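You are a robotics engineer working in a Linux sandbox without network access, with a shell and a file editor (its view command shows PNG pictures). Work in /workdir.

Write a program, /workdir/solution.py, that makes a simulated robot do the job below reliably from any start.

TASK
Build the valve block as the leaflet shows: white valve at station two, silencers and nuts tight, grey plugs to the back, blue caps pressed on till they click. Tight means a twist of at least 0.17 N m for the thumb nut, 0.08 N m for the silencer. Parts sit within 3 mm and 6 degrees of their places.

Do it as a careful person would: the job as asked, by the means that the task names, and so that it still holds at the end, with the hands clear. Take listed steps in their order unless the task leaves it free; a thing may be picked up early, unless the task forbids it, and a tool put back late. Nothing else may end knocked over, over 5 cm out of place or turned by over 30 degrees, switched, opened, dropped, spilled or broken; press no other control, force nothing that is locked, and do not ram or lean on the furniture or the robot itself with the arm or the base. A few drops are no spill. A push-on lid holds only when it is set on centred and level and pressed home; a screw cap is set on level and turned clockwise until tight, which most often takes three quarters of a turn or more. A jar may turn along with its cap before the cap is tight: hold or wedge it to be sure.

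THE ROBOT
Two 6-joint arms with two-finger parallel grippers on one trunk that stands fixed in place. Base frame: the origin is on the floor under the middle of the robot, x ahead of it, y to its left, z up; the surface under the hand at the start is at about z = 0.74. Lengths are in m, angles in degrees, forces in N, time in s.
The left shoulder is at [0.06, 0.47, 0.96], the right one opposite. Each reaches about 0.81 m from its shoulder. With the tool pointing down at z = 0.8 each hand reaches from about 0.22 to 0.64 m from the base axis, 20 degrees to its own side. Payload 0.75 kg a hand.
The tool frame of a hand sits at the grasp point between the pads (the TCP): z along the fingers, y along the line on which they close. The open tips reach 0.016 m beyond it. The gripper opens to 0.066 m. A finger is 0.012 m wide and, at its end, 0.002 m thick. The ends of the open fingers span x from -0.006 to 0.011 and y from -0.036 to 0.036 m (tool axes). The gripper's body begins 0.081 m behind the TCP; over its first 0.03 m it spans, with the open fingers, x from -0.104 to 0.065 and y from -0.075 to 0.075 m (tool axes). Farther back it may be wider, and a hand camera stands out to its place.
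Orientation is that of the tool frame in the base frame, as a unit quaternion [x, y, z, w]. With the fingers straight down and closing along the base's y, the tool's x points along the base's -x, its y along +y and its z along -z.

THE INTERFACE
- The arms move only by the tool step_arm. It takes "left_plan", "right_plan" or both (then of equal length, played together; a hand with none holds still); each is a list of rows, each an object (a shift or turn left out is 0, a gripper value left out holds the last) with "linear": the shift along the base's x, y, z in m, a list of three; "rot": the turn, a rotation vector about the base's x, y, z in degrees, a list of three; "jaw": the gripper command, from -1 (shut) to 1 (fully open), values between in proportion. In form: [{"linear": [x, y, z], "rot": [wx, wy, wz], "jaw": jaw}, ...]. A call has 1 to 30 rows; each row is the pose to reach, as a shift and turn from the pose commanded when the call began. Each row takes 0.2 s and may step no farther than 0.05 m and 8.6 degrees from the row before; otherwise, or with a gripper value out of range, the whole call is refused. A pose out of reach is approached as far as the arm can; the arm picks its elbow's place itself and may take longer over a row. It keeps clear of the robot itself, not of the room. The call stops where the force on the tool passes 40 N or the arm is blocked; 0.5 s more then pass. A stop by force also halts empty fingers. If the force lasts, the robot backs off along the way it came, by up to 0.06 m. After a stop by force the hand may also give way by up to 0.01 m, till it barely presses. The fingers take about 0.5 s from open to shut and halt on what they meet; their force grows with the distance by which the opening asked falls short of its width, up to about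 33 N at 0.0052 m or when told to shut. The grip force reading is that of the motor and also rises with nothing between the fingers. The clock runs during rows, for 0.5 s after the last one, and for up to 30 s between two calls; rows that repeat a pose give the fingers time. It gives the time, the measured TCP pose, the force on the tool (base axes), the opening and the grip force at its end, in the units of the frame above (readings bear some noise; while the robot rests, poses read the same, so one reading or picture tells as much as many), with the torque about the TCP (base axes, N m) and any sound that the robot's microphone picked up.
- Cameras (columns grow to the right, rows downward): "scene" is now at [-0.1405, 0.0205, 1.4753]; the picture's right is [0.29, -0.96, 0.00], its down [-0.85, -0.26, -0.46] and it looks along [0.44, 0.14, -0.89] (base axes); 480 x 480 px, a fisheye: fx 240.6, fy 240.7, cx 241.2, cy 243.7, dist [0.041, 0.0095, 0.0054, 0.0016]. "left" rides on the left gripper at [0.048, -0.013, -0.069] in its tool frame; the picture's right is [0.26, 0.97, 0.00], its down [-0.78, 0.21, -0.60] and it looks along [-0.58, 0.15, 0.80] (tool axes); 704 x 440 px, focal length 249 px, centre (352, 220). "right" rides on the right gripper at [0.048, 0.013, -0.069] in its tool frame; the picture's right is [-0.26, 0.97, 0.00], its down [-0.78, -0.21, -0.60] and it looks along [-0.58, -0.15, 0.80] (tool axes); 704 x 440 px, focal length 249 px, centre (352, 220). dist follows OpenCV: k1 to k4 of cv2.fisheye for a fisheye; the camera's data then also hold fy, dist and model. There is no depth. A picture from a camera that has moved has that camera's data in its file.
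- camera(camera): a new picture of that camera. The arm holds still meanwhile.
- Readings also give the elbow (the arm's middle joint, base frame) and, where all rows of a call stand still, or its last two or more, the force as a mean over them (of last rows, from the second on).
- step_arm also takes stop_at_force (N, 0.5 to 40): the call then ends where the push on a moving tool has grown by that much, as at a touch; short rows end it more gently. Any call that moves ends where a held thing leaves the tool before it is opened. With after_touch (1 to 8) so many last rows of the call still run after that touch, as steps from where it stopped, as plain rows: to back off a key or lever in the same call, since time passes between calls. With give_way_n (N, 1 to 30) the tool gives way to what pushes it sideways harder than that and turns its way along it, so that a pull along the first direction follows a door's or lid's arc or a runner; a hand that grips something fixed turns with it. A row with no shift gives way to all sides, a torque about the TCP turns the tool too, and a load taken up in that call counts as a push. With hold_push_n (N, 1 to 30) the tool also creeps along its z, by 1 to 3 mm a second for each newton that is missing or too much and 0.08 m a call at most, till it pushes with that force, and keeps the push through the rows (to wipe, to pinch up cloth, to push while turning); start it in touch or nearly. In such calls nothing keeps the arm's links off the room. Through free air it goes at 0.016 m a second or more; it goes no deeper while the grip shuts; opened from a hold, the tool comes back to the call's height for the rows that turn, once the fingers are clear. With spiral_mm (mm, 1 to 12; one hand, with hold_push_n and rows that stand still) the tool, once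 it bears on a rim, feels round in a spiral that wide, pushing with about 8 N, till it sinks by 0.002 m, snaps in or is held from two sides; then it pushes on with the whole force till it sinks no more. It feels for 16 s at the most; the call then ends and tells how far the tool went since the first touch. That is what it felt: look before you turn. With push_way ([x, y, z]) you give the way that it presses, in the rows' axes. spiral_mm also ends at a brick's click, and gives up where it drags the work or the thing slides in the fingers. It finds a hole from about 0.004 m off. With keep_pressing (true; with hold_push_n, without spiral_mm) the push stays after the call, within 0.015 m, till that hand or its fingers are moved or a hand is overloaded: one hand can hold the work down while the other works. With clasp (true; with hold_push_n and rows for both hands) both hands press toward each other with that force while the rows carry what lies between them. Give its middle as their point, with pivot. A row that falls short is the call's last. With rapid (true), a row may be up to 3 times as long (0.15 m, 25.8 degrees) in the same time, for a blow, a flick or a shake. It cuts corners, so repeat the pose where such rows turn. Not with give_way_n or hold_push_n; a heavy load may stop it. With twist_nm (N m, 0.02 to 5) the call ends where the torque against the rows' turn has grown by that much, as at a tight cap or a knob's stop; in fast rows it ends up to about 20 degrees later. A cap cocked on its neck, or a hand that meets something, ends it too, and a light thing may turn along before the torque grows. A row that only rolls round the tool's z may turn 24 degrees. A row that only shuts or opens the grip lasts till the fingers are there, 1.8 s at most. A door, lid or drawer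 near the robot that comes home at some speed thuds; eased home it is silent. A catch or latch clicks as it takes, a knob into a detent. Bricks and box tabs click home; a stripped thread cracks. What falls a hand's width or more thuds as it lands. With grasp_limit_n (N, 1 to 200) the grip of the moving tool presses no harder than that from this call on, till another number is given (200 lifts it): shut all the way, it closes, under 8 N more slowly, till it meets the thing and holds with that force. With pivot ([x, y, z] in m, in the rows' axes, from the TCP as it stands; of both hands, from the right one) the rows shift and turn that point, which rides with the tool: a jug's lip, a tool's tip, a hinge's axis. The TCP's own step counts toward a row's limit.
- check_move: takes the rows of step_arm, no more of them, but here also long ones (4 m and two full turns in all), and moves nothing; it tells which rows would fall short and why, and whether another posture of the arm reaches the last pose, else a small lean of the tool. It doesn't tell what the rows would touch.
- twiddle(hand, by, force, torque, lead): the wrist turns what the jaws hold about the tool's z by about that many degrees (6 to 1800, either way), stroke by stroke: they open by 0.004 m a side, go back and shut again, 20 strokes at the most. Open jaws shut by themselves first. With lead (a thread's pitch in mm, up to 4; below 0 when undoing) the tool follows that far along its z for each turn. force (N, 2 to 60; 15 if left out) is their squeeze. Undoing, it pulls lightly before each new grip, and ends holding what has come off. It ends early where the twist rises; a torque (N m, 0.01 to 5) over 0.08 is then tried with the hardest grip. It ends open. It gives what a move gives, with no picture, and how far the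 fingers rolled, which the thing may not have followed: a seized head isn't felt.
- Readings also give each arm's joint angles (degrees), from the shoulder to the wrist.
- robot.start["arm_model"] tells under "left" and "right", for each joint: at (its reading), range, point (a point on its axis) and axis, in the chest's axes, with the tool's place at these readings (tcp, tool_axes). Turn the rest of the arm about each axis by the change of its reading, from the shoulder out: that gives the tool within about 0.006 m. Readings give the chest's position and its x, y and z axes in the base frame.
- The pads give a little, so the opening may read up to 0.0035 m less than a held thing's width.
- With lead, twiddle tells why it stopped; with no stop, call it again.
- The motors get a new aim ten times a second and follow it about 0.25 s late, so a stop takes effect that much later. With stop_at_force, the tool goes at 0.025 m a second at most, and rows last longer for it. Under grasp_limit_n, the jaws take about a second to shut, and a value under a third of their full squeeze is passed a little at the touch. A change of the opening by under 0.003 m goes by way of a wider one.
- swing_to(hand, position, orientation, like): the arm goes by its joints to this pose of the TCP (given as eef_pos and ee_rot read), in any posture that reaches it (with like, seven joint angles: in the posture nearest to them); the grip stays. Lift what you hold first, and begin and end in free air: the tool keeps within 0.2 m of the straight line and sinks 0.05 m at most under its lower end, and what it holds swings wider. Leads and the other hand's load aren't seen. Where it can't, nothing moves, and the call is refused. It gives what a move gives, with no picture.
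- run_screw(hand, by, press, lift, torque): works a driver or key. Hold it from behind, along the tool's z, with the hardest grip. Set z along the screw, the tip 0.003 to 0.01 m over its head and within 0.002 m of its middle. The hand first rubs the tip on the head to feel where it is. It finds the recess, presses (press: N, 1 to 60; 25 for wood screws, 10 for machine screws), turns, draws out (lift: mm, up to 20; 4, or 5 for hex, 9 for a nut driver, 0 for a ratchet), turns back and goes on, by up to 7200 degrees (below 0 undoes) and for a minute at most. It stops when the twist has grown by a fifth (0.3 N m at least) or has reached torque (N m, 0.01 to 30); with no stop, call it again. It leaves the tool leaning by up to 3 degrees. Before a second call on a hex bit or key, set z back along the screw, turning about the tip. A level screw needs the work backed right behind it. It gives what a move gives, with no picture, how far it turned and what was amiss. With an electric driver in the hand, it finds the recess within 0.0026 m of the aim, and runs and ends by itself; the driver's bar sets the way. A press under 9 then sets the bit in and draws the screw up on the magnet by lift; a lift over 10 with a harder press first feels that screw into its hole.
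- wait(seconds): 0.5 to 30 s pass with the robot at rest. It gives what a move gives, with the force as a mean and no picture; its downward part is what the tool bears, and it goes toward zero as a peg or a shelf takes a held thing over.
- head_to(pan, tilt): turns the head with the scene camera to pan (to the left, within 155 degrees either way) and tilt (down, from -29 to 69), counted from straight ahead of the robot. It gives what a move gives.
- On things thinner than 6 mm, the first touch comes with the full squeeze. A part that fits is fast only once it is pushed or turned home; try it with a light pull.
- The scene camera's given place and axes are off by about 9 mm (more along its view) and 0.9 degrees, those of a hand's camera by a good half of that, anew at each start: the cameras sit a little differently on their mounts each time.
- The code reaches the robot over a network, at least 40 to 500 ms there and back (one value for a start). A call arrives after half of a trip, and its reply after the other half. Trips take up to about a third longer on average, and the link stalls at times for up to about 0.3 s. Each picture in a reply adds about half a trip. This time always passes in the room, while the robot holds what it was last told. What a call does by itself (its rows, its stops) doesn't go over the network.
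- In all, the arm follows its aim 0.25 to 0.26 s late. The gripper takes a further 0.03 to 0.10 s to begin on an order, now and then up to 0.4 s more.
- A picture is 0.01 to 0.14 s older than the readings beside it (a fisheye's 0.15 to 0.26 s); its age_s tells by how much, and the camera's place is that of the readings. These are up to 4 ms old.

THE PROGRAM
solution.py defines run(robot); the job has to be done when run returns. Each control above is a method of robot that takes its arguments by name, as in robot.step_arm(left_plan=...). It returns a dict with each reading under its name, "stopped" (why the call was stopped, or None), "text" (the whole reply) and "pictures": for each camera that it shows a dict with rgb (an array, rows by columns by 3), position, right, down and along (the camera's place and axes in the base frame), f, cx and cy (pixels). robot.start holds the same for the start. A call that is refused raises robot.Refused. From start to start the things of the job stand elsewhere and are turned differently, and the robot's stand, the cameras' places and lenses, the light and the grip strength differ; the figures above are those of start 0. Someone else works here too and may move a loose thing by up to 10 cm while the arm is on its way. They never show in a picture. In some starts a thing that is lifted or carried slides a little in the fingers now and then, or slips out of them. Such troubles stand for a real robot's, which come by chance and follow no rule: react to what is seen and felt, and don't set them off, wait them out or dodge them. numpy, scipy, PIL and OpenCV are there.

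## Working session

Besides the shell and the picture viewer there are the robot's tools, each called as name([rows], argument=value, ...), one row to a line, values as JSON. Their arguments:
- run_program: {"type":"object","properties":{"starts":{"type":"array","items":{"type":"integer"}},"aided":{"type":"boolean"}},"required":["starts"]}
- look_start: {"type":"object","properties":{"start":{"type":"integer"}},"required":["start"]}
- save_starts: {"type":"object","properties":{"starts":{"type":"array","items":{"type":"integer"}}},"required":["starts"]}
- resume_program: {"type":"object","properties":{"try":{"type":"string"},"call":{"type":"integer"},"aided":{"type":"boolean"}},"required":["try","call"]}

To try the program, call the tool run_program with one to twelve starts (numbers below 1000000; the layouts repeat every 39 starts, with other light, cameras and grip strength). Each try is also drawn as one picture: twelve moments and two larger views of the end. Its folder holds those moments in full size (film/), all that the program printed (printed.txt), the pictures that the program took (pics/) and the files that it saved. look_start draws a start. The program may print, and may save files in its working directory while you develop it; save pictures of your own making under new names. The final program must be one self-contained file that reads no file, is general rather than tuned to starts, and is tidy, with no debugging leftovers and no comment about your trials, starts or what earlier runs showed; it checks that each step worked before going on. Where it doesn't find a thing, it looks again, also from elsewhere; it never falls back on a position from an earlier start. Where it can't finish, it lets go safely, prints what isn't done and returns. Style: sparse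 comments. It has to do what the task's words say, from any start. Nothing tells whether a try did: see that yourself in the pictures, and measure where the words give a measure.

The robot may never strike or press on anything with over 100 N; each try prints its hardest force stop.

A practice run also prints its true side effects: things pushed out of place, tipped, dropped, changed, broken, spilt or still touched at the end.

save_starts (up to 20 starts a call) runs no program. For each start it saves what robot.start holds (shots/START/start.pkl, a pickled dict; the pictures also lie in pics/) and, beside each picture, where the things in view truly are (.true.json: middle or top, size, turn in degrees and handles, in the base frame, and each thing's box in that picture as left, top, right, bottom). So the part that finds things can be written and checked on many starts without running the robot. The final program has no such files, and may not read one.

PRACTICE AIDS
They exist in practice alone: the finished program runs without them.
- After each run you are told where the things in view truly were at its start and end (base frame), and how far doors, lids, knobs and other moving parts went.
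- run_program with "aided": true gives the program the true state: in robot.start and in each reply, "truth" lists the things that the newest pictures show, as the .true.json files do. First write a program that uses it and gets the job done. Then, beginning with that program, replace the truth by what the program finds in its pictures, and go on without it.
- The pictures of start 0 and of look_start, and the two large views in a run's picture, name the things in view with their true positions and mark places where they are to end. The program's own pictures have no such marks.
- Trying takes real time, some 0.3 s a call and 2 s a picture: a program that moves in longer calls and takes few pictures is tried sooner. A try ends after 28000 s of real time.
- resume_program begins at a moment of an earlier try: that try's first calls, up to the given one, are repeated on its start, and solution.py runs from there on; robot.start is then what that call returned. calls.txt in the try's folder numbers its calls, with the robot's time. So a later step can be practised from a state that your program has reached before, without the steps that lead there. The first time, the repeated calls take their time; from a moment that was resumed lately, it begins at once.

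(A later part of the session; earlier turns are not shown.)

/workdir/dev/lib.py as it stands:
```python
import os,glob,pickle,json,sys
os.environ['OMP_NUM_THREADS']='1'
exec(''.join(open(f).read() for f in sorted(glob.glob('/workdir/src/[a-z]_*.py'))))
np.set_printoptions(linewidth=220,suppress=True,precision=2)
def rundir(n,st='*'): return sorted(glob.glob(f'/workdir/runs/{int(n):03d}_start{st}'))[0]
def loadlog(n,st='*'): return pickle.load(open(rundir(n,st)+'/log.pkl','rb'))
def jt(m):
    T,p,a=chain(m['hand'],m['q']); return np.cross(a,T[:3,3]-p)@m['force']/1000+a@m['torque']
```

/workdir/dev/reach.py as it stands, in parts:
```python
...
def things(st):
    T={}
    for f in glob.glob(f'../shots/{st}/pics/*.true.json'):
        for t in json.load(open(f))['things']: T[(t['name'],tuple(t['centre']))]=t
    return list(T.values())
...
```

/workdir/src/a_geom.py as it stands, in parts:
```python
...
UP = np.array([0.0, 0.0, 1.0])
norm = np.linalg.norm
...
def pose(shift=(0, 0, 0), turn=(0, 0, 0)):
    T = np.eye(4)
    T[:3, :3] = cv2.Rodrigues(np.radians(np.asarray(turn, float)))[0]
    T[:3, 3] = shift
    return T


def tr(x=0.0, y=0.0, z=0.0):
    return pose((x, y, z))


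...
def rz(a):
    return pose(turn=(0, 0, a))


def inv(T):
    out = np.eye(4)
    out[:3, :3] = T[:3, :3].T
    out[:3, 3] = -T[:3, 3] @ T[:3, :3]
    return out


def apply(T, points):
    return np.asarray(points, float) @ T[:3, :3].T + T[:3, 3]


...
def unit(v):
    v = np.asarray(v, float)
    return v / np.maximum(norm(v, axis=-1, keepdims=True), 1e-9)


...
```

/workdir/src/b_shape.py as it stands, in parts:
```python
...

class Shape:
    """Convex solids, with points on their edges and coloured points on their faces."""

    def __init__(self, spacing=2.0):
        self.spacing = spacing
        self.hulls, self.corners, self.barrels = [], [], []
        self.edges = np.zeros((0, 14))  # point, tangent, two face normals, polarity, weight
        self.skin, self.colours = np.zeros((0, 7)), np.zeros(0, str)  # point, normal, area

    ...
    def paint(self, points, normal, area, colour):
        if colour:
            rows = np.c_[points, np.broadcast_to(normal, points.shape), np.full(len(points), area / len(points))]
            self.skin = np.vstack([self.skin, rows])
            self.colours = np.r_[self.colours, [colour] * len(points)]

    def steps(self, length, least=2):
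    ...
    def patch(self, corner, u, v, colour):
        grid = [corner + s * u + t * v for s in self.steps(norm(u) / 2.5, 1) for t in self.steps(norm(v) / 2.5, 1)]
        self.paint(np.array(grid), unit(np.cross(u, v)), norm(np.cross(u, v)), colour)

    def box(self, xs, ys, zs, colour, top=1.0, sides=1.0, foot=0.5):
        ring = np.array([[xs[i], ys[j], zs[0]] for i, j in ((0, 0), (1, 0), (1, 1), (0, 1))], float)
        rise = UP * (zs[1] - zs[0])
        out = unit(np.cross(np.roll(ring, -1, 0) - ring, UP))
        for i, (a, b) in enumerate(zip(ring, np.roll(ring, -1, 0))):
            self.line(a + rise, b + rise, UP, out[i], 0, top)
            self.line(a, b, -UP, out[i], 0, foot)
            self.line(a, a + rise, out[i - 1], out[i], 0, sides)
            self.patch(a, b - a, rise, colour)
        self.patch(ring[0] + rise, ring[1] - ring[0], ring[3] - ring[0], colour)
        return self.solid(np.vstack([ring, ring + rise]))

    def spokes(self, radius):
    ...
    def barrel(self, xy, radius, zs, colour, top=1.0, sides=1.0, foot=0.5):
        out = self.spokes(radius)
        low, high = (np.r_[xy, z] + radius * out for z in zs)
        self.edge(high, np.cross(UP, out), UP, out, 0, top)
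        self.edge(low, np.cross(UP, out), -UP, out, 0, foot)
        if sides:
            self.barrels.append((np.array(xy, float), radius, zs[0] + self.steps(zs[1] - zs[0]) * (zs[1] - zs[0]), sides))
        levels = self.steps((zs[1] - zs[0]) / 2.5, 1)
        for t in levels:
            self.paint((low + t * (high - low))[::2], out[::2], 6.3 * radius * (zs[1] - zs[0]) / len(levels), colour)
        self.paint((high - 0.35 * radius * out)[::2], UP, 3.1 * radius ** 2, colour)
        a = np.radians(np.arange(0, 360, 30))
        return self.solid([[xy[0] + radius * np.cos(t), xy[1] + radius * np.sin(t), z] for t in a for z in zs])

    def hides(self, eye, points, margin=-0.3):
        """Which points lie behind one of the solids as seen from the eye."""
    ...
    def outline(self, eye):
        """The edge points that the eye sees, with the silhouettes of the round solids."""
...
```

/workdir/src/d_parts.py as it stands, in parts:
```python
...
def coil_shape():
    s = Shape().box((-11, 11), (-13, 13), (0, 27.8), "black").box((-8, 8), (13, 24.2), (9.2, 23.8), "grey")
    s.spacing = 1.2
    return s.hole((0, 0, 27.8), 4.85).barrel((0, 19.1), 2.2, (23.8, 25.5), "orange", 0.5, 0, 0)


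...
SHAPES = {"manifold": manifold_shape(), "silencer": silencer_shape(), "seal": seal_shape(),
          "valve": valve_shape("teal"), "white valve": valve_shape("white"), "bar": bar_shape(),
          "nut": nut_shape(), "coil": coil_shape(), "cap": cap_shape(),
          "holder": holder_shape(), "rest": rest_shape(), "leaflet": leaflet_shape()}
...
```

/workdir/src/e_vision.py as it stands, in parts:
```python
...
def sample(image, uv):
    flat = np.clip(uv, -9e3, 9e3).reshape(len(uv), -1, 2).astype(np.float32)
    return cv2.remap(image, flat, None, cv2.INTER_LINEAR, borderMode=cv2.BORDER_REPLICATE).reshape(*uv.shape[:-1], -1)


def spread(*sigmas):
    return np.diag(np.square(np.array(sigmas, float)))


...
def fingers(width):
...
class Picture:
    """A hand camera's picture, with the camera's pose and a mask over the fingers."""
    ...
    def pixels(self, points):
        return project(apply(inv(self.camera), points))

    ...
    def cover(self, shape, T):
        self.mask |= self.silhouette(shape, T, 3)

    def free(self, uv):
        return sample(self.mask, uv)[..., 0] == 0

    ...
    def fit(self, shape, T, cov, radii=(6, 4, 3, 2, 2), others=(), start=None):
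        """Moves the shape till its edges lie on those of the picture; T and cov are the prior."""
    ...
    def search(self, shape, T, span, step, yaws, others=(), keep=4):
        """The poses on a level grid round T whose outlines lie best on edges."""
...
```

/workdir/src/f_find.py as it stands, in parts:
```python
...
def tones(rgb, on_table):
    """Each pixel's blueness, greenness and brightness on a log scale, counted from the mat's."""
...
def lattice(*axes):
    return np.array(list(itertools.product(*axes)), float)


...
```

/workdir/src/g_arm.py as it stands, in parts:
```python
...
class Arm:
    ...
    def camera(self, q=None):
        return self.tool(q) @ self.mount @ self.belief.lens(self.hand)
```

run_program(starts=[17,7,21,23,38,3], aided=true)

```text
start 17: the program ran to its end; ended at 94 s after 42 calls; force stops 0; side effects: none; picture: runs/027_start17/film.png
truly, at the start (base frame, m): valve manifold middle [0.571, -0.145, 0.785], turned 91.0 degrees; seal plate middle [0.56, -0.468, 0.757], turned -113.0 degrees; clamp bar middle [0.496, -0.441, 0.76], turned -113.0 degrees; solenoid valve middle [0.655, 0.125, 0.772], turned 73.0 degrees; valve coil middle [0.331, 0.102, 0.754], turned 63.0 degrees; solenoid valve middle [0.535, 0.094, 0.772], turned -74.0 degrees; valve coil middle [0.451, 0.119, 0.754], turned 170.0 degrees; solenoid valve middle [0.596, 0.202, 0.772], turned -89.0 degrees; valve coil middle [0.288, 0.217, 0.754], turned 142.0 degrees; solenoid valve middle [0.544, 0.309, 0.772], turned 0.0 degrees; valve coil middle [0.429, 0.056, 0.754], turned -109.0 degrees; coil cap middle [0.394, 0.006, 0.746], turned 138.0 degrees; coil cap middle [0.463, -0.188, 0.746], turned -14.0 degrees; coil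 cap middle [0.426, -0.166, 0.746], turned -178.0 degrees; thumb nut middle [0.296, -0.178, 0.747], turned 121.0 degrees; silencer middle [0.373, -0.224, 0.759], turned -139.0 degrees
truly, at the end (base frame, m): valve manifold middle [0.571, -0.145, 0.785], turned 91.0 degrees; seal plate middle [0.56, -0.468, 0.757], turned -113.0 degrees; clamp bar middle [0.496, -0.441, 0.76], turned -113.0 degrees; solenoid valve middle [0.655, 0.125, 0.772], turned 73.0 degrees; valve coil middle [0.331, 0.102, 0.754], turned 63.0 degrees; solenoid valve middle [0.535, 0.094, 0.772], turned -74.0 degrees; valve coil middle [0.451, 0.119, 0.754], turned 170.0 degrees; solenoid valve middle [0.596, 0.202, 0.772], turned -89.0 degrees; valve coil middle [0.288, 0.217, 0.754], turned 142.0 degrees; solenoid valve middle [0.544, 0.309, 0.772], turned 0.0 degrees; valve coil middle [0.429, 0.056, 0.754], turned -109.0 degrees; silencer middle [0.37, -0.438, 0.766], turned 100.0 degrees; leaflet middle [0.777, -0.181, 0.873], turned -98.0 degrees; ribbed rest middle [0.537, -0.459, 0.747], turned -113.0 degrees; silencer holder middle [0.366, -0.413, 0.747], turned -80.0 degrees

start 7: the program ran to its end; ended at 101 s after 41 calls; force stops 0; side effects: none; picture: runs/027_start7/film.png
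truly, at the start (base frame, m): valve manifold middle [0.44, -0.107, 0.785], turned -89.0 degrees; seal plate middle [0.528, -0.419, 0.757], turned -88.0 degrees; clamp bar middle [0.458, -0.421, 0.76], turned -88.0 degrees; solenoid valve middle [0.396, 0.153, 0.772], turned 21.0 degrees; valve coil middle [0.347, 0.081, 0.754], turned 111.0 degrees; solenoid valve middle [0.528, 0.11, 0.772], turned -151.0 degrees; valve coil middle [0.302, 0.225, 0.754], turned 111.0 degrees; solenoid valve middle [0.477, 0.187, 0.772], turned -67.0 degrees; valve coil middle [0.645, 0.265, 0.754], turned -99.0 degrees; solenoid valve middle [0.439, 0.319, 0.772], turned 148.0 degrees; valve coil middle [0.613, 0.215, 0.754], turned 170.0 degrees; coil cap middle [0.308, -0.028, 0.746], turned 107.0 degrees; coil cap middle [0.359, -0.195, 0.746], turned 144.0 degrees; thumb nut middle [0.291, -0.177, 0.747], turned 88.0 degrees; silencer middle [0.385, -0.281, 0.748], turned 96.0 degrees; silencer middle [0.355, -0.446, 0.759], turned -107.0 degrees
truly, at the end (base frame, m): valve manifold middle [0.44, -0.107, 0.785], turned -89.0 degrees; seal plate middle [0.528, -0.419, 0.757], turned -88.0 degrees; clamp bar middle [0.458, -0.421, 0.76], turned -88.0 degrees; solenoid valve middle [0.396, 0.153, 0.772], turned 21.0 degrees; valve coil middle [0.347, 0.081, 0.754], turned 111.0 degrees; solenoid valve middle [0.528, 0.11, 0.772], turned -151.0 degrees; valve coil middle [0.302, 0.225, 0.754], turned 111.0 degrees; solenoid valve middle [0.477, 0.187, 0.772], turned -67.0 degrees; valve coil middle [0.645, 0.265, 0.754], turned -99.0 degrees; solenoid valve middle [0.439, 0.319, 0.772], turned 148.0 degrees; valve coil middle [0.613, 0.215, 0.754], turned 170.0 degrees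; coil cap middle [0.359, -0.195, 0.746], turned 144.0 degrees; silencer middle [0.385, -0.281, 0.748], turned 96.0 degrees; leaflet middle [0.731, -0.125, 0.873], turned -98.0 degrees; ribbed rest middle [0.503, -0.42, 0.747], turned -88.0 degrees; silencer holder middle [0.343, -0.319, 0.747], turned -82.0 degrees

start 21: the program ran to its end; ended at 102 s after 42 calls; force stops 0; side effects: none; picture: runs/027_start21/film.png
truly, at the start (base frame, m): valve manifold middle [0.567, 0.047, 0.785], turned -90.0 degrees; seal plate middle [0.589, -0.254, 0.757], turned -95.0 degrees; clamp bar middle [0.519, -0.249, 0.76], turned -95.0 degrees; solenoid valve middle [0.715, 0.32, 0.772], turned 76.0 degrees; valve coil middle [0.721, 0.241, 0.754], turned -45.0 degrees; solenoid valve middle [0.571, 0.276, 0.772], turned -65.0 degrees; valve coil middle [0.53, 0.58, 0.754], turned -59.0 degrees; solenoid valve middle [0.533, 0.401, 0.772], turned 61.0 degrees; valve coil middle [0.389, 0.329, 0.754], turned -38.0 degrees; solenoid valve middle [0.707, 0.402, 0.772], turned -6.0 degrees; valve coil middle [0.476, 0.325, 0.754], turned -127.0 degrees; coil cap middle [0.371, 0.193, 0.746], turned -88.0 degrees; coil cap middle [0.426, 0.186, 0.746], turned 127.0 degrees; coil cap middle [0.343, 0.106, 0.746], turned 52.0 degrees; coil cap middle [0.427, 0.069, 0.746], turned 72.0 degrees; thumb nut middle [0.437, 0.02, 0.747], turned -104.0 degrees
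truly, at the end (base frame, m): valve manifold middle [0.567, 0.047, 0.785], turned -90.0 degrees; seal plate middle [0.589, -0.254, 0.757], turned -95.0 degrees; clamp bar middle [0.519, -0.249, 0.76], turned -95.0 degrees; solenoid valve middle [0.715, 0.32, 0.772], turned 76.0 degrees; valve coil middle [0.721, 0.241, 0.754], turned -45.0 degrees; solenoid valve middle [0.571, 0.276, 0.772], turned -65.0 degrees; valve coil middle [0.53, 0.58, 0.754], turned -59.0 degrees; solenoid valve middle [0.533, 0.401, 0.772], turned 61.0 degrees; valve coil middle [0.389, 0.329, 0.754], turned -38.0 degrees; solenoid valve middle [0.707, 0.402, 0.772], turned -6.0 degrees; valve coil middle [0.476, 0.325, 0.754], turned -127.0 degrees; silencer middle [0.32, -0.131, 0.748], turned 99.0 degrees; ribbed rest middle [0.564, -0.252, 0.747], turned -95.0 degrees; leaflet middle [0.808, -0.041, 0.873], turned -105.0 degrees; silencer holder middle [0.376, -0.153, 0.747], turned -86.0 degrees

start 23: the program ran to its end; ended at 98 s after 42 calls; force stops 0; side effects: none; picture: runs/027_start23/film.png
truly, at the start (base frame, m): valve manifold middle [0.524, -0.041, 0.785], turned -91.0 degrees; seal plate middle [0.645, -0.321, 0.757], turned -79.0 degrees; clamp bar middle [0.576, -0.335, 0.76], turned -79.0 degrees; solenoid valve middle [0.555, 0.22, 0.772], turned 125.0 degrees; valve coil middle [0.446, 0.356, 0.754], turned 59.0 degrees; solenoid valve middle [0.648, 0.139, 0.772], turned 9.0 degrees; valve coil middle [0.661, 0.06, 0.754], turned 174.0 degrees; solenoid valve middle [0.621, 0.299, 0.772], turned 60.0 degrees; valve coil middle [0.48, 0.219, 0.754], turned 79.0 degrees; solenoid valve middle [0.802, 0.326, 0.772], turned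 164.0 degrees; valve coil middle [0.33, 0.089, 0.754], turned 178.0 degrees; coil cap middle [0.417, 0.083, 0.746], turned -94.0 degrees; coil cap middle [0.404, 0.016, 0.746], turned -163.0 degrees; coil cap middle [0.335, -0.081, 0.746], turned -118.0 degrees; coil cap middle [0.377, -0.083, 0.746], turned -31.0 degrees; thumb nut middle [0.438, -0.205, 0.747], turned 174.0 degrees
truly, at the end (base frame, m): valve manifold middle [0.524, -0.041, 0.785], turned -91.0 degrees; seal plate middle [0.645, -0.321, 0.757], turned -79.0 degrees; clamp bar middle [0.576, -0.335, 0.76], turned -79.0 degrees; solenoid valve middle [0.555, 0.22, 0.772], turned 125.0 degrees; valve coil middle [0.446, 0.356, 0.754], turned 59.0 degrees; solenoid valve middle [0.648, 0.139, 0.772], turned 9.0 degrees; valve coil middle [0.661, 0.06, 0.754], turned 174.0 degrees; solenoid valve middle [0.621, 0.299, 0.772], turned 60.0 degrees; valve coil middle [0.48, 0.219, 0.754], turned 79.0 degrees; solenoid valve middle [0.802, 0.326, 0.772], turned 164.0 degrees; valve coil middle [0.33, 0.089, 0.754], turned 178.0 degrees; ribbed rest middle [0.62, -0.326, 0.747], turned -79.0 degrees; leaflet middle [0.85, -0.094, 0.873], turned -92.0 degrees; silencer holder middle [0.362, -0.262, 0.747], turned -61.0 degrees

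start 38: the program ran to its end; ended at 98 s after 42 calls; force stops 0; side effects: none; picture: runs/027_start38/film.png
truly, at the start (base frame, m): valve manifold middle [0.541, -0.029, 0.785], turned -93.0 degrees; seal plate middle [0.681, -0.353, 0.757], turned -92.0 degrees; clamp bar middle [0.611, -0.351, 0.76], turned -92.0 degrees; solenoid valve middle [0.458, 0.256, 0.772], turned -120.0 degrees; valve coil middle [0.425, 0.348, 0.754], turned 27.0 degrees; solenoid valve middle [0.666, 0.194, 0.772], turned -33.0 degrees; valve coil middle [0.548, 0.241, 0.754], turned 108.0 degrees; solenoid valve middle [0.608, 0.361, 0.772], turned -134.0 degrees; valve coil middle [0.329, 0.186, 0.754], turned 140.0 degrees; solenoid valve middle [0.636, 0.47, 0.772], turned -10.0 degrees; valve coil middle [0.643, 0.052, 0.754], turned 78.0 degrees; coil cap middle [0.438, 0.195, 0.746], turned 105.0 degrees; coil cap middle [0.432, -0.064, 0.746], turned -9.0 degrees; coil cap middle [0.416, -0.006, 0.746], turned -68.0 degrees; coil cap middle [0.325, -0.029, 0.746], turned 83.0 degrees; thumb nut middle [0.394, -0.155, 0.747], turned 112.0 degrees
truly, at the end (base frame, m): valve manifold middle [0.541, -0.029, 0.785], turned -93.0 degrees; seal plate middle [0.681, -0.353, 0.757], turned -92.0 degrees; clamp bar middle [0.611, -0.351, 0.76], turned -92.0 degrees; solenoid valve middle [0.458, 0.256, 0.772], turned -120.0 degrees; valve coil middle [0.425, 0.348, 0.754], turned 27.0 degrees; solenoid valve middle [0.666, 0.194, 0.772], turned -33.0 degrees; valve coil middle [0.548, 0.241, 0.754], turned 108.0 degrees; solenoid valve middle [0.608, 0.361, 0.772], turned -134.0 degrees; valve coil middle [0.329, 0.186, 0.754], turned 140.0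 degrees; solenoid valve middle [0.636, 0.47, 0.772], turned -10.0 degrees; valve coil middle [0.643, 0.052, 0.754], turned 78.0 degrees; silencer middle [0.543, -0.25, 0.759], turned -179.0 degrees; silencer middle [0.544, -0.295, 0.759], turned 84.0 degrees; silencer holder middle [0.45, -0.275, 0.747], turned -90.0 degrees; ribbed rest middle [0.656, -0.352, 0.747], turned -92.0 degrees; leaflet middle [0.831, 0.016, 0.873], turned -86.0 degrees

start 3: the program ran to its end; ended at 96 s after 42 calls; force stops 0; side effects: none; picture: runs/027_start3/film.png
truly, at the start (base frame, m): valve manifold middle [0.529, 0.029, 0.785], turned -95.0 degrees; seal plate middle [0.606, -0.313, 0.757], turned -90.0 degrees; clamp bar middle [0.536, -0.312, 0.76], turned -90.0 degrees; solenoid valve middle [0.541, 0.327, 0.772], turned 80.0 degrees; valve coil middle [0.456, 0.345, 0.754], turned 130.0 degrees; solenoid valve middle [0.696, 0.217, 0.772], turned -20.0 degrees; valve coil middle [0.285, 0.165, 0.754], turned -41.0 degrees; solenoid valve middle [0.55, 0.257, 0.772], turned -81.0 degrees; valve coil middle [0.678, 0.325, 0.754], turned 97.0 degrees; solenoid valve middle [0.621, 0.401, 0.772], turned -77.0 degrees; valve coil middle [0.666, 0.49, 0.754], turned -130.0 degrees; coil cap middle [0.396, 0.191, 0.746], turned 107.0 degrees; coil cap middle [0.332, 0.069, 0.746], turned -117.0 degrees; coil cap middle [0.424, 0.041, 0.746], turned -115.0 degrees; coil cap middle [0.423, -0.006, 0.746], turned -54.0 degrees; thumb nut middle [0.346, -0.063, 0.747], turned 175.0 degrees
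truly, at the end (base frame, m): valve manifold middle [0.529, 0.029, 0.785], turned -95.0 degrees; seal plate middle [0.606, -0.313, 0.757], turned -90.0 degrees; clamp bar middle [0.536, -0.312, 0.76], turned -90.0 degrees; solenoid valve middle [0.541, 0.327, 0.772], turned 80.0 degrees; valve coil middle [0.456, 0.345, 0.754], turned 130.0 degrees; solenoid valve middle [0.696, 0.217, 0.772], turned -20.0 degrees; valve coil middle [0.285, 0.165, 0.754], turned -41.0 degrees; solenoid valve middle [0.55, 0.257, 0.772], turned -81.0 degrees; valve coil middle [0.678, 0.325, 0.754], turned 97.0 degrees; solenoid valve middle [0.621, 0.401, 0.772], turned -77.0 degrees; valve coil middle [0.666, 0.49, 0.754], turned -130.0 degrees; leaflet middle [0.792, -0.068, 0.873], turned -93.0 degrees; ribbed rest middle [0.581, -0.312, 0.747], turned -90.0 degrees; silencer holder middle [0.361, -0.245, 0.747], turned -71.0 degrees
```

```bash
cd /workdir; ls runs | tail -7; cat runs/*start17/out.txt | cut -c1-200; grep -h -e scene -e '>>' -e 'no view' -e manifold\' -e Error runs/0{27,28,29,30,31,32}*/out.txt | cut -c1-170
```

```text
026_start14
027_start17
027_start21
027_start23
027_start3
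027_start38
027_start7
#3 scene [ 561.   -151.33  740.     -0.     -0.    -91.33] 0.99 [ 759.67 -190.33  740.     -0.     -0.    -98.17] 0.9
#6 manifold left q 0.7 seen 701 [-5.97 11.92 -0.86  3.01  2.09 -1.16]
#6 cal [-52.  41.  56.  -1.  52.  -0.] True
#8 manifold left q 0.61 seen 740 [ 1.71 -2.58  2.36 -0.08 -0.18 -0.14]
#8 cal [-39.  44.  59. -17.  52.  43.] True
#10 cal [-57.  44.  57.  25.  57. -46.] True
#12 cal [-50.  51.  53.   3.  40.   2.] True
#14 view [-62.  36.  65.   2.  67.   2.] True
#16 manifold left q 0.76 seen 437 [ 1.09  1.2  -0.72 -0.01  0.04 -0.29]
#16 view [-42.  14.  97.   2.  69.   2.] True
#18 manifold left q 0.54 seen 115 [-1.43 -1.12 -0.07 -0.03  0.03  0.14]
#18 view [-23.  42.  52.   2.  87.   2.] True
#20 view [-23.  45.  58.   3.  46.   2.] False
#22 view [-41.  44.  59.   3.  41.   1.] True
#22 left [-0.15  0.08  0.32 -2.14 -0.82 -2.94 -0.01  0.04  0.01 -0.01 -0.33  0.5   4.73  0.09  0.08 -0.02 -0.04 -0.02  0.08 -0.03 -0.03]
#26 manifold right q 0.73 seen 677 [-2.74 23.01  2.1   4.07 -2.71 -0.41]
#26 cal [33. 31. 65.  1. 77.  0.] True
#28 manifold right q 0.67 seen 765 [-3.5   4.75 -0.09  0.17 -0.12 -0.08]
#28 cal [ 24.  41.  57.  -5.  79. -61.] True
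#30 manifold right q 0.69 seen 353 [ 0.51 -1.35  0.01 -0.09 -0.1  -0.04]
#30 cal [28. 45. 55. -5. 78. 75.] True
#32 manifold right q 0.72 seen 529 [-0.32  0.42 -0.8  -0.01 -0.01  0.01]
#32 cal [33. 22. 98. -6. 33.  5.] True
#34 manifold right q 0.74 seen 544 [ 2.02  0.26  0.29 -0.   -0.06  0.  ]
#34 view [ 44.   7. 107.  -5.  64.   5.] True
#36 view [  3.  -6. 123.  -4.  61.   5.] False
#38 manifold right q 0.63 seen 46 [ 1.26  0.73 -0.08  0.   -0.01  0.3 ]
#38 view [-5. 31. 70. -5. 76.  5.] True
#40 view [ 3. 36. 60. -5. 65.  5.] False
#42 manifold right q 0.67 seen 216 [-0.9  -0.77  0.11  0.    0.04 -0.24]
#42 view [23. 38. 61. -5. 62.  5.] True
#42 right [-1.03 -0.08  0.32  4.37  1.64 -2.92 -0.01  0.05 -0.   -0.01  1.23 -3.72  4.64  0.3   0.09  0.06 -0.02 -0.03  0.05  0.09  0.04]
#42 [ 563.03 -147.01  -88.67] {'name': 'valve manifold', 'centre': [0.571, -0.145, 0.785], 'size': [0.316, 0.1, 0.091], 'yaw': 91.0, 'tilt': 0, 'foot_top_z': [0.74, 0.831]}
#42 CHECKPOINT survey clock 94.3 cpu 8.84
#3 scene [ 561.   -151.33  740.     -0.     -0.    -91.33] 0.99 [ 759.67 -190.33  740.     -0.     -0.    -98.17] 0.9
#42 [ 563.03 -147.01  -88.67] {'name': 'valve manifold', 'centre': [0.571, -0.145, 0.785], 'size': [0.316, 0.1, 0.091], 'yaw': 91.0, 'tilt': 0, 'foot_top_z': [0.74, 0.831
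#3 scene [566.    39.67 740.    -0.    -0.   -90.92] 0.95 [ 799.67  -44.    740.     -0.     -0.   -104.75] 0.91
#42 [568.14  48.94 -89.81] {'name': 'valve manifold', 'centre': [0.567, 0.047, 0.785], 'size': [0.316, 0.1, 0.091], 'yaw': -90.0, 'tilt': 0, 'foot_top_z': [0.74, 0.831]}
#3 scene [547.   -33.33 740.     0.     0.   -88.92] 0.96 [866.33 -78.67 740.    -0.    -0.   -92.5 ] 0.88
#42 [527.38 -40.88 -90.44] {'name': 'valve manifold', 'centre': [0.524, -0.041, 0.785], 'size': [0.316, 0.1, 0.091], 'yaw': -91.0, 'tilt': 0, 'foot_top_z': [0.74, 0.831]}
#3 scene [519.67  43.67 740.    -0.    -0.   -95.33] 0.96 [774.33 -47.33 740.    -0.    -0.   -93.83] 0.95
#42 [525.82  35.03 -94.35] {'name': 'valve manifold', 'centre': [0.529, 0.029, 0.785], 'size': [0.316, 0.1, 0.091], 'yaw': -95.0, 'tilt': 0, 'foot_top_z': [0.74, 0.831]}
#3 scene [530.33 -22.67 740.    -0.    -0.   -93.33] 0.95 [812.    18.67 740.     0.     0.   -89.58] 0.9
#42 [534.52 -30.58 -92.71] {'name': 'valve manifold', 'centre': [0.541, -0.029, 0.785], 'size': [0.316, 0.1, 0.091], 'yaw': -93.0, 'tilt': 0, 'foot_top_z': [0.74, 0.831]}
#3 scene [ 447.   -116.67  740.      0.      0.    -89.25] 0.94 [ 732.   -136.67  740.     -0.     -0.   -100.  ] 0.89
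#41 [ 440.96 -112.92  -89.99] {'name': 'valve manifold', 'centre': [0.44, -0.107, 0.785], 'size': [0.316, 0.1, 0.091], 'yaw': -89.0, 'tilt': 0, 'foot_top_z': [0.74, 0.831grep: runs/028*/out.txt: No such file or directory
grep: runs/029*/out.txt: No such file or directory
grep: runs/030*/out.txt: No such file or directory
grep: runs/031*/out.txt: No such file or directory
grep: runs/032*/out.txt: No such file or directory
```

```bash
cd /workdir/dev; python show.py 27:23 3 0.7 14 16 18 20 22 34 36 38 40 plain
```

```text
(no output)
```

View /tmp/a.png

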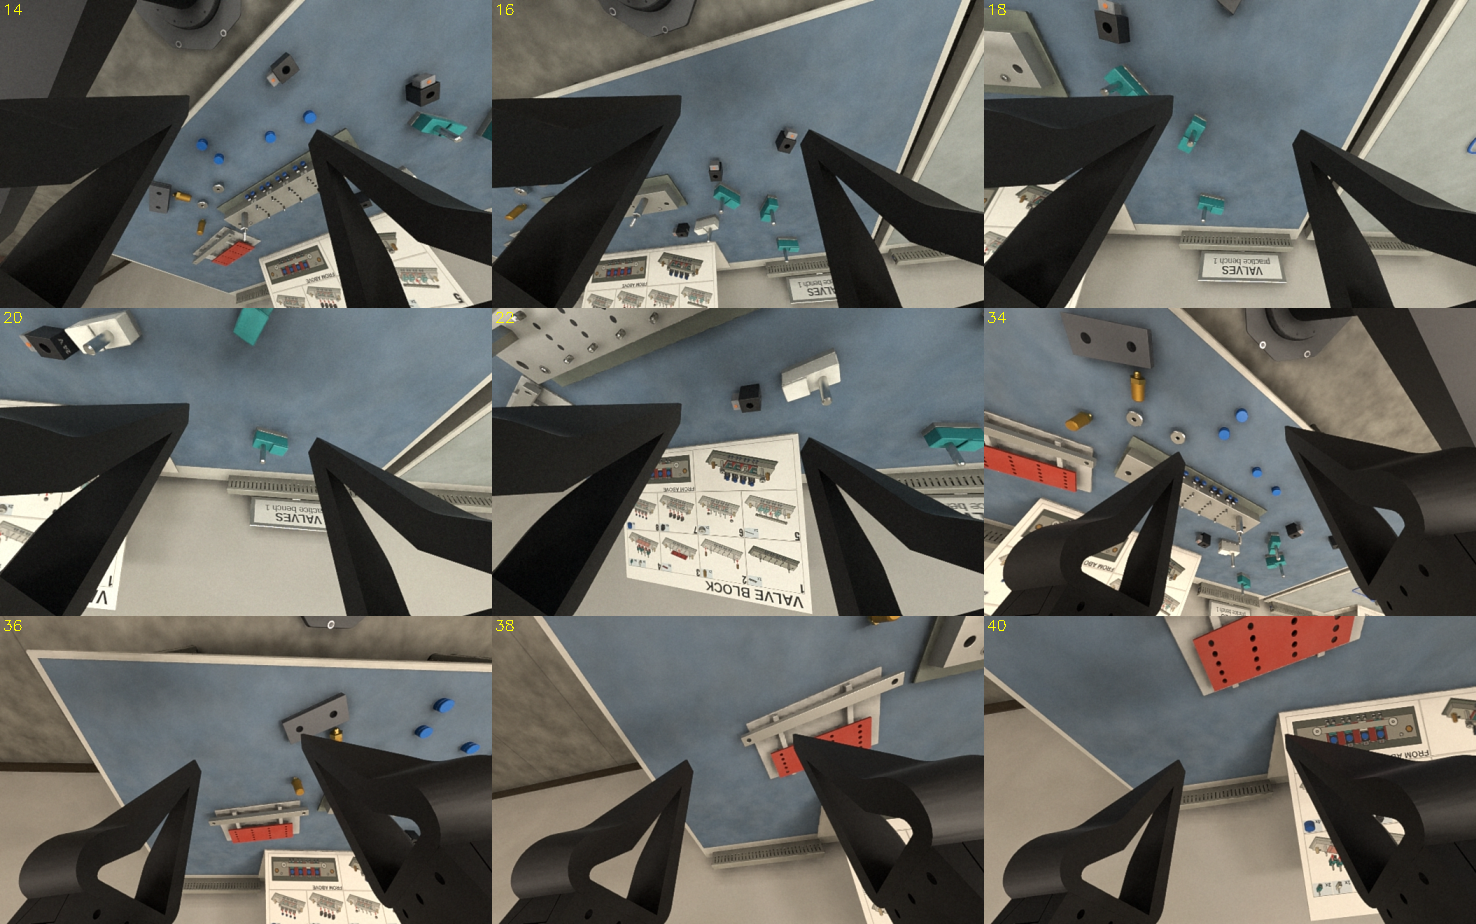

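```bash
cd /workdir/dev; cat > data.py <<'E'
from lib import *
KIND={'valve manifold':'manifold','seal plate':'seal','clamp bar':'bar','solenoid valve':'valve','valve coil':'coil','coil cap':'cap','thumb nut':'nut','silencer':'silencer','silencer holder':'holder','ribbed rest':'rest','leaflet':'leaflet'}
def truth_pose(t):
    T = pose([t['centre'][0] * 1000, t['centre'][1] * 1000, t['foot_top_z'][0] * 1000]) @ rz(t['yaw'])
    return T @ tr(y={'valve coil': -5.5}.get(t['name'], 0))
def pictures(n,st='*',only=None):
    d=rundir(n,st); P={p['n']:p for p in loadlog(n,st)['pics']}
    files=sorted([f for f in glob.glob(d+'/pics/*t.png') if '/000_' not in f],key=lambda f:int(f.split('/')[-1].split('_')[0])); files=dict(zip(sorted(P)[::-1],files[::-1]))
    for k,p in P.items():
        if k not in files or only and k not in only: continue
        pic=Picture(cv2.imread(files[k])[:,:,::-1],p['camera']); pic.cover(fingers(round(p['width'])),p['camera']@inv(p['mount'])); pic.rec=p; yield pic
def alltruth(n,st='*'):
    return list({(t['name'],tuple(t['centre'])):t for p in loadlog(n,st)['pics'] for t in p['truth']}.values())
E
cat > col.py <<'E'
from data import *
S={}; 
for st in (17,7,21,23,38,3):
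    for pic in pictures(27,st):
        uv=lattice(range(8,704,16),range(8,440,16)); t=tones(pic.rgb,uv[pic.free(uv)]); eye=pic.camera[:3,3]
        for th in pic.rec['truth']:
            k=KIND[th['name']]; T=truth_pose(th)
            if th['tilt']>5 or k=='leaflet' or norm(T[:3,3]-eye)>380: continue
            sh=SHAPES[k]; fs=[pic.fit(sh,s,spread(3,3,2,.3,.3,3)) for s in pic.search(sh,T,15,1.5,[0],keep=2)]
            if not fs: continue
            f=max(fs,key=lambda f:f.quality)
            if f.quality<.5 or f.seen<25: continue
            e=apply(inv(f.T),eye); v=((unit(e-sh.skin[:,:3])*sh.skin[:,3:6]).sum(1)>.25)&~sh.hides(e,sh.skin[:,:3]); uv=pic.pixels(apply(f.T,sh.skin[:,:3])); v&=pic.free(uv); c=sample(t,uv)
            white=k=='valve' and np.median(c[v&(sh.colours=='teal'),0])<0
            for col in set(sh.colours):
                for top in (0,1):
                    m=v&(sh.colours==col)&(sh.skin[:,5]>.5 if top else sh.skin[:,5]<.5)
                    if m.sum(): S.setdefault((k,'white' if white and col=='teal' else col,top),[]).append(c[m][np.random.randint(m.sum(),size=30)])
            if k in('nut','cap','coil','valve'):
                a=np.radians(np.arange(0,360,12)); r=dict(nut=18,cap=15,coil=32,valve=40)[k]; P=np.c_[r*np.cos(a),r*np.sin(a),0*a]; uv=pic.pixels(apply(f.T,P)); m=pic.free(uv)&~sh.hides(e,P,2)
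                S.setdefault(('mat','',1),[]).append(sample(t,uv)[m])
for k in sorted(S):
    c=np.vstack(S[k]); print('%-26s'%' '.join(map(str,k)),len(S[k]),*np.percentile(c,[5,25,50,75,95],axis=0).T)
E
python col.py
```

```text
bar steel 0                20 [-0.3  -0.29 -0.26 -0.22 -0.18] [-0.    0.    0.01  0.01  0.02] [-0.4  -0.23 -0.14  0.02  0.32]
bar steel 1                23 [-0.34 -0.33 -0.32 -0.3  -0.24] [-0.    0.01  0.01  0.01  0.02] [-0.26  0.1   0.17  0.28  0.57]
cap blue 0                 98 [0.34 0.6  0.85 1.03 1.27] [-0.03 -0.    0.03  0.08  0.16] [-1.1  -0.86 -0.7  -0.53 -0.34]
cap blue 1                 105 [0.4  0.71 0.89 1.03 1.16] [-0.03  0.02  0.07  0.12  0.16] [-0.31 -0.14 -0.01  0.1   0.27]
coil black 0               66 [-0.25 -0.13 -0.07 -0.03  0.03] [-0.04 -0.02 -0.01  0.    0.03] [-1.65 -1.42 -1.28 -1.1  -0.7 ]
coil black 1               66 [-0.3  -0.27 -0.26 -0.24 -0.17] [-0.03 -0.02 -0.01 -0.01  0.01] [-1.94 -0.76 -0.68 -0.54 -0.31]
coil grey 0                55 [-0.21 -0.19 -0.17 -0.14 -0.11] [-0.03 -0.02 -0.01 -0.01 -0.  ] [-0.74 -0.56 -0.43 -0.31 -0.17]
coil grey 1                63 [-0.54 -0.32 -0.25 -0.24 -0.23] [-0.06 -0.03 -0.02 -0.01 -0.01] [-0.15  0.09  0.19  0.26  0.32]
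coil orange 0              61 [-0.54 -0.5  -0.47 -0.42 -0.36] [-0.06 -0.05 -0.05 -0.04 -0.03] [-0.08  0.06  0.16  0.22  0.27]
coil orange 1              61 [-1.02 -0.87 -0.76 -0.64 -0.51] [-0.08 -0.06 -0.05 -0.04 -0.02] [-0.07  0.06  0.14  0.19  0.24]
holder slate 0             5 [-0.16 -0.15 -0.13 -0.12 -0.07] [-0.03 -0.02 -0.02 -0.01  0.  ] [-1.17 -1.03 -0.69 -0.6  -0.51]
holder slate 1             5 [-1.03 -0.22 -0.21 -0.21 -0.2 ] [-0.03 -0.02 -0.02 -0.01  0.14] [-0.77 -0.07 -0.05 -0.01  0.02]
manifold plate 0           28 [-0.18 -0.16 -0.14 -0.13 -0.11] [0.01 0.02 0.02 0.03 0.04] [-0.87 -0.67 -0.56 -0.45 -0.35]
manifold plate 1           60 [-0.33 -0.31 -0.3  -0.3  -0.28] [0.03 0.04 0.05 0.05 0.06] [-0.46 -0.24 -0.13 -0.03  0.09]
manifold steel 0           39 [-0.32 -0.31 -0.3  -0.29 -0.26] [0.   0.02 0.03 0.03 0.04] [-0.53 -0.35 -0.26 -0.18  0.08]
manifold steel 1           60 [-0.35 -0.33 -0.32 -0.31 -0.29] [-0.    0.    0.01  0.01  0.02] [0.02 0.18 0.27 0.37 0.57]
mat  1                     287 [-0.03 -0.01  0.    0.01  0.03] [-0.01 -0.01 -0.    0.    0.01] [-0.27 -0.14 -0.06 -0.02  0.04]
nut steel 0                35 [-0.16 -0.06 -0.02  0.    0.04] [-0.01 -0.    0.    0.01  0.02] [-0.88 -0.55 -0.45 -0.34 -0.12]
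nut steel 1                37 [-0.34 -0.32 -0.29 -0.26 -0.2 ] [-0.02 -0.01 -0.    0.01  0.01] [-0.12  0.15  0.41  0.55  0.8 ]
rest pale 0                5 [-0.28 -0.24 -0.23 -0.18 -0.17] [-0.01 -0.    0.    0.01  0.02] [-0.6  -0.35 -0.22 -0.    0.07]
rest pale 1                15 [-1.28 -1.19 -0.47 -0.3  -0.29] [-0.34 -0.32 -0.07  0.    0.01] [-0.52 -0.17 -0.04  0.31  0.47]
seal red 0                 20 [-1.2  -1.11 -1.02 -0.91 -0.73] [-0.32 -0.29 -0.26 -0.22 -0.16] [-0.82 -0.66 -0.53 -0.4  -0.19]
seal red 1                 24 [-1.34 -1.28 -1.23 -1.18 -1.12] [-0.35 -0.34 -0.33 -0.31 -0.3 ] [-0.39 -0.27 -0.22 -0.15 -0.06]
silencer brass 0           15 [-1.3  -1.18 -1.04 -0.85 -0.39] [0.06 0.14 0.19 0.24 0.27] [-0.91 -0.79 -0.71 -0.63 -0.5 ]
silencer brass 1           15 [-1.34 -1.28 -1.23 -1.2  -1.12] [0.18 0.22 0.23 0.24 0.26] [-0.33 -0.23 -0.07  0.02  0.12]
valve steel 0              64 [-0.23 -0.19 -0.15 -0.11 -0.07] [-0.01 -0.    0.    0.01  0.03] [-0.66 -0.47 -0.36 -0.28 -0.14]
valve teal 0               37 [-0.14  0.29  0.55  0.66  0.74] [0.06 0.23 0.35 0.4  0.44] [-0.87 -0.69 -0.56 -0.32  0.01]
valve teal 1               43 [0.31 0.47 0.53 0.57 0.62] [0.25 0.35 0.38 0.4  0.42] [-0.38 -0.16 -0.05  0.04  0.12]
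valve white 0              28 [-0.3  -0.28 -0.27 -0.26 -0.24] [-0.    0.    0.01  0.01  0.02] [-0.15  0.1   0.2   0.32  0.46]
valve white 1              30 [-0.33 -0.32 -0.3  -0.26 -0.2 ] [-0.03 -0.    0.    0.01  0.01] [0.36 0.55 0.62 0.67 0.75]
```

```bash
cd /workdir; python - <<'E'
s=open('src/b_shape.py').read()
s=s.replace('''class Shape:''','''# Ranges of blueness, greenness and brightness, on a log scale and counted from the mat's.
COLOURS = {"mat": (-0.06, 0.06, -0.04, 0.04, -0.6, 0.3), "teal": (0.15, 1, 0.21, 1, -1.3, 0.6),
           "blue": (0.45, 2, -0.2, 0.18, -1.4, 0.6), "red": (-2, -0.65, -1, -0.13, -1.2, 0.5),
           "brass": (-2, -0.55, 0.08, 0.5, -1.3, 0.7), "black": (-0.35, 0.1, -0.06, 0.05, -3, -0.45),
           "white": (-0.42, -0.2, -0.05, 0.05, 0.05, 1.2), "grey": (-0.42, -0.12, -0.05, 0.07, -0.7, 1),
           "slate": (-0.28, -0.1, -0.05, 0.02, -1.2, 0.15)}


class Shape:''')
s=s.replace('''        self.skin, self.colours = np.zeros((0, 7)), np.zeros(0, str)  # point, normal, area''','''        self.skin = np.zeros((0, 13))  # point, normal, area, colour ranges''')
s=s.replace('''            rows = np.c_[points, np.broadcast_to(normal, points.shape), np.full(len(points), area / len(points))]
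            self.skin = np.vstack([self.skin, rows])
            self.colours = np.r_[self.colours, [colour] * len(points)]
''','''            same = np.tile([area / len(points), *COLOURS[colour]], (len(points), 1))
            self.skin = np.vstack([self.skin, np.c_[points, np.broadcast_to(normal, points.shape), same]])
''')
s=s.replace('''        self.patch(ring[0] + rise, ring[1] - ring[0], ring[3] - ring[0], colour)
''','''        self.patch(ring[0] + rise, ring[1] - ring[0], ring[3] - ring[0], colour)
        self.patch(ring[0], ring[3] - ring[0], ring[1] - ring[0], colour)
''')
s=s.replace('''        self.paint((high - 0.35 * radius * out)[::2], UP, 3.1 * radius ** 2, colour)
''','''        for rim, face in ((high, UP), (low, -UP)):
            self.paint((rim - 0.35 * radius * out)[::2], face, 3.1 * radius ** 2, colour)
''')
s+='''
    def face(self, eye):
        """The skin points that the eye sees, each with the area that it sees of it."""
        skin = self.skin[::1 + len(self.skin) // 400].copy()
        skin[:, 6] *= (unit(eye - skin[:, :3]) * skin[:, 3:6]).sum(1)
        return skin[(skin[:, 6] > 0) & ~self.hides(eye, skin[:, :3])]
'''
open('src/b_shape.py','w').write(s)
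s=open('src/d_parts.py').read()
for c in ('plate','steel','pale'): s=s.replace('"%s"'%c,'"grey"')
s=s.replace('"orange"','None')
open('src/d_parts.py','w').write(s)
E
cd dev; cat > ov.py <<'E'
from data import *
def overlay(pic,things,sc=3,box=None,pad=12,size=None):
    uv=np.vstack([pic.pixels(apply(T,np.vstack(s.corners))) for s,T in things[:1]]); lo,hi=(uv.min(0)-pad,uv.max(0)+pad) if box is None else np.reshape(box,(2,2))
    if size: c=(lo+hi)/2; sc=min(np.array(size)/(hi-lo)); lo=c-np.array(size)/sc/2
    else: size=tuple(((hi-lo)*sc).astype(int))
    im=cv2.warpAffine(np.ascontiguousarray(pic.rgb[:,:,::-1]),np.array([[sc,0,-lo[0]*sc],[0,sc,-lo[1]*sc]],float),size,flags=cv2.INTER_CUBIC)
    for s,T in things:
        for u in pic.pixels(apply(T,pic.outline(s,T)[:,:3])):
            if abs(u).max()<2000: cv2.circle(im,tuple(np.round((u-lo)*sc*16).astype(int)),10,(0,255,255),-1,cv2.LINE_AA,4)
    return im
def sheet(ims,cols):
    ims=ims+[ims[0]*0]*(-len(ims)%cols); cv2.imwrite('/tmp/a.png',np.vstack([np.hstack(ims[i:i+cols]) for i in range(0,len(ims),cols)]))
def label(im,t): cv2.putText(im,t,(2,12),0,.42,(255,255,255),1,cv2.LINE_AA); return im
E
cat > /tmp/d.py <<'E'
from ov import *
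ims=[]
for st in (17,7,21,23):
  for k in ('rest','holder'):
    best=None
    for pic in pictures(27,st):
        for th in pic.rec['truth']:
            if KIND[th['name']]!=k: continue
            sh=SHAPES[k]; T=truth_pose(th)
            for s in pic.search(sh,T,15,1.5,[0],keep=2):
                f=pic.fit(sh,s,spread(3,3,2,.3,.3,3)); v=f.quality*f.seen/norm((T-pic.camera)[:3,3])
                if not best or v>best[0]: best=(v,pic,f,th)
    ims.append(label(overlay(best[1],[(sh,best[2].T)],size=(400,300)),'%.2f'%best[2].quality)); print(best[3]['size'])
sheet(ims,4)
E
python - < /tmp/d.py
```

```text
[0.19, 0.124, 0.015]
[0.09, 0.04, 0.014]
[0.19, 0.124, 0.015]
[0.09, 0.04, 0.014]
[0.19, 0.124, 0.015]
[0.09, 0.04, 0.014]
[0.19, 0.124, 0.015]
[0.09, 0.04, 0.014]
```

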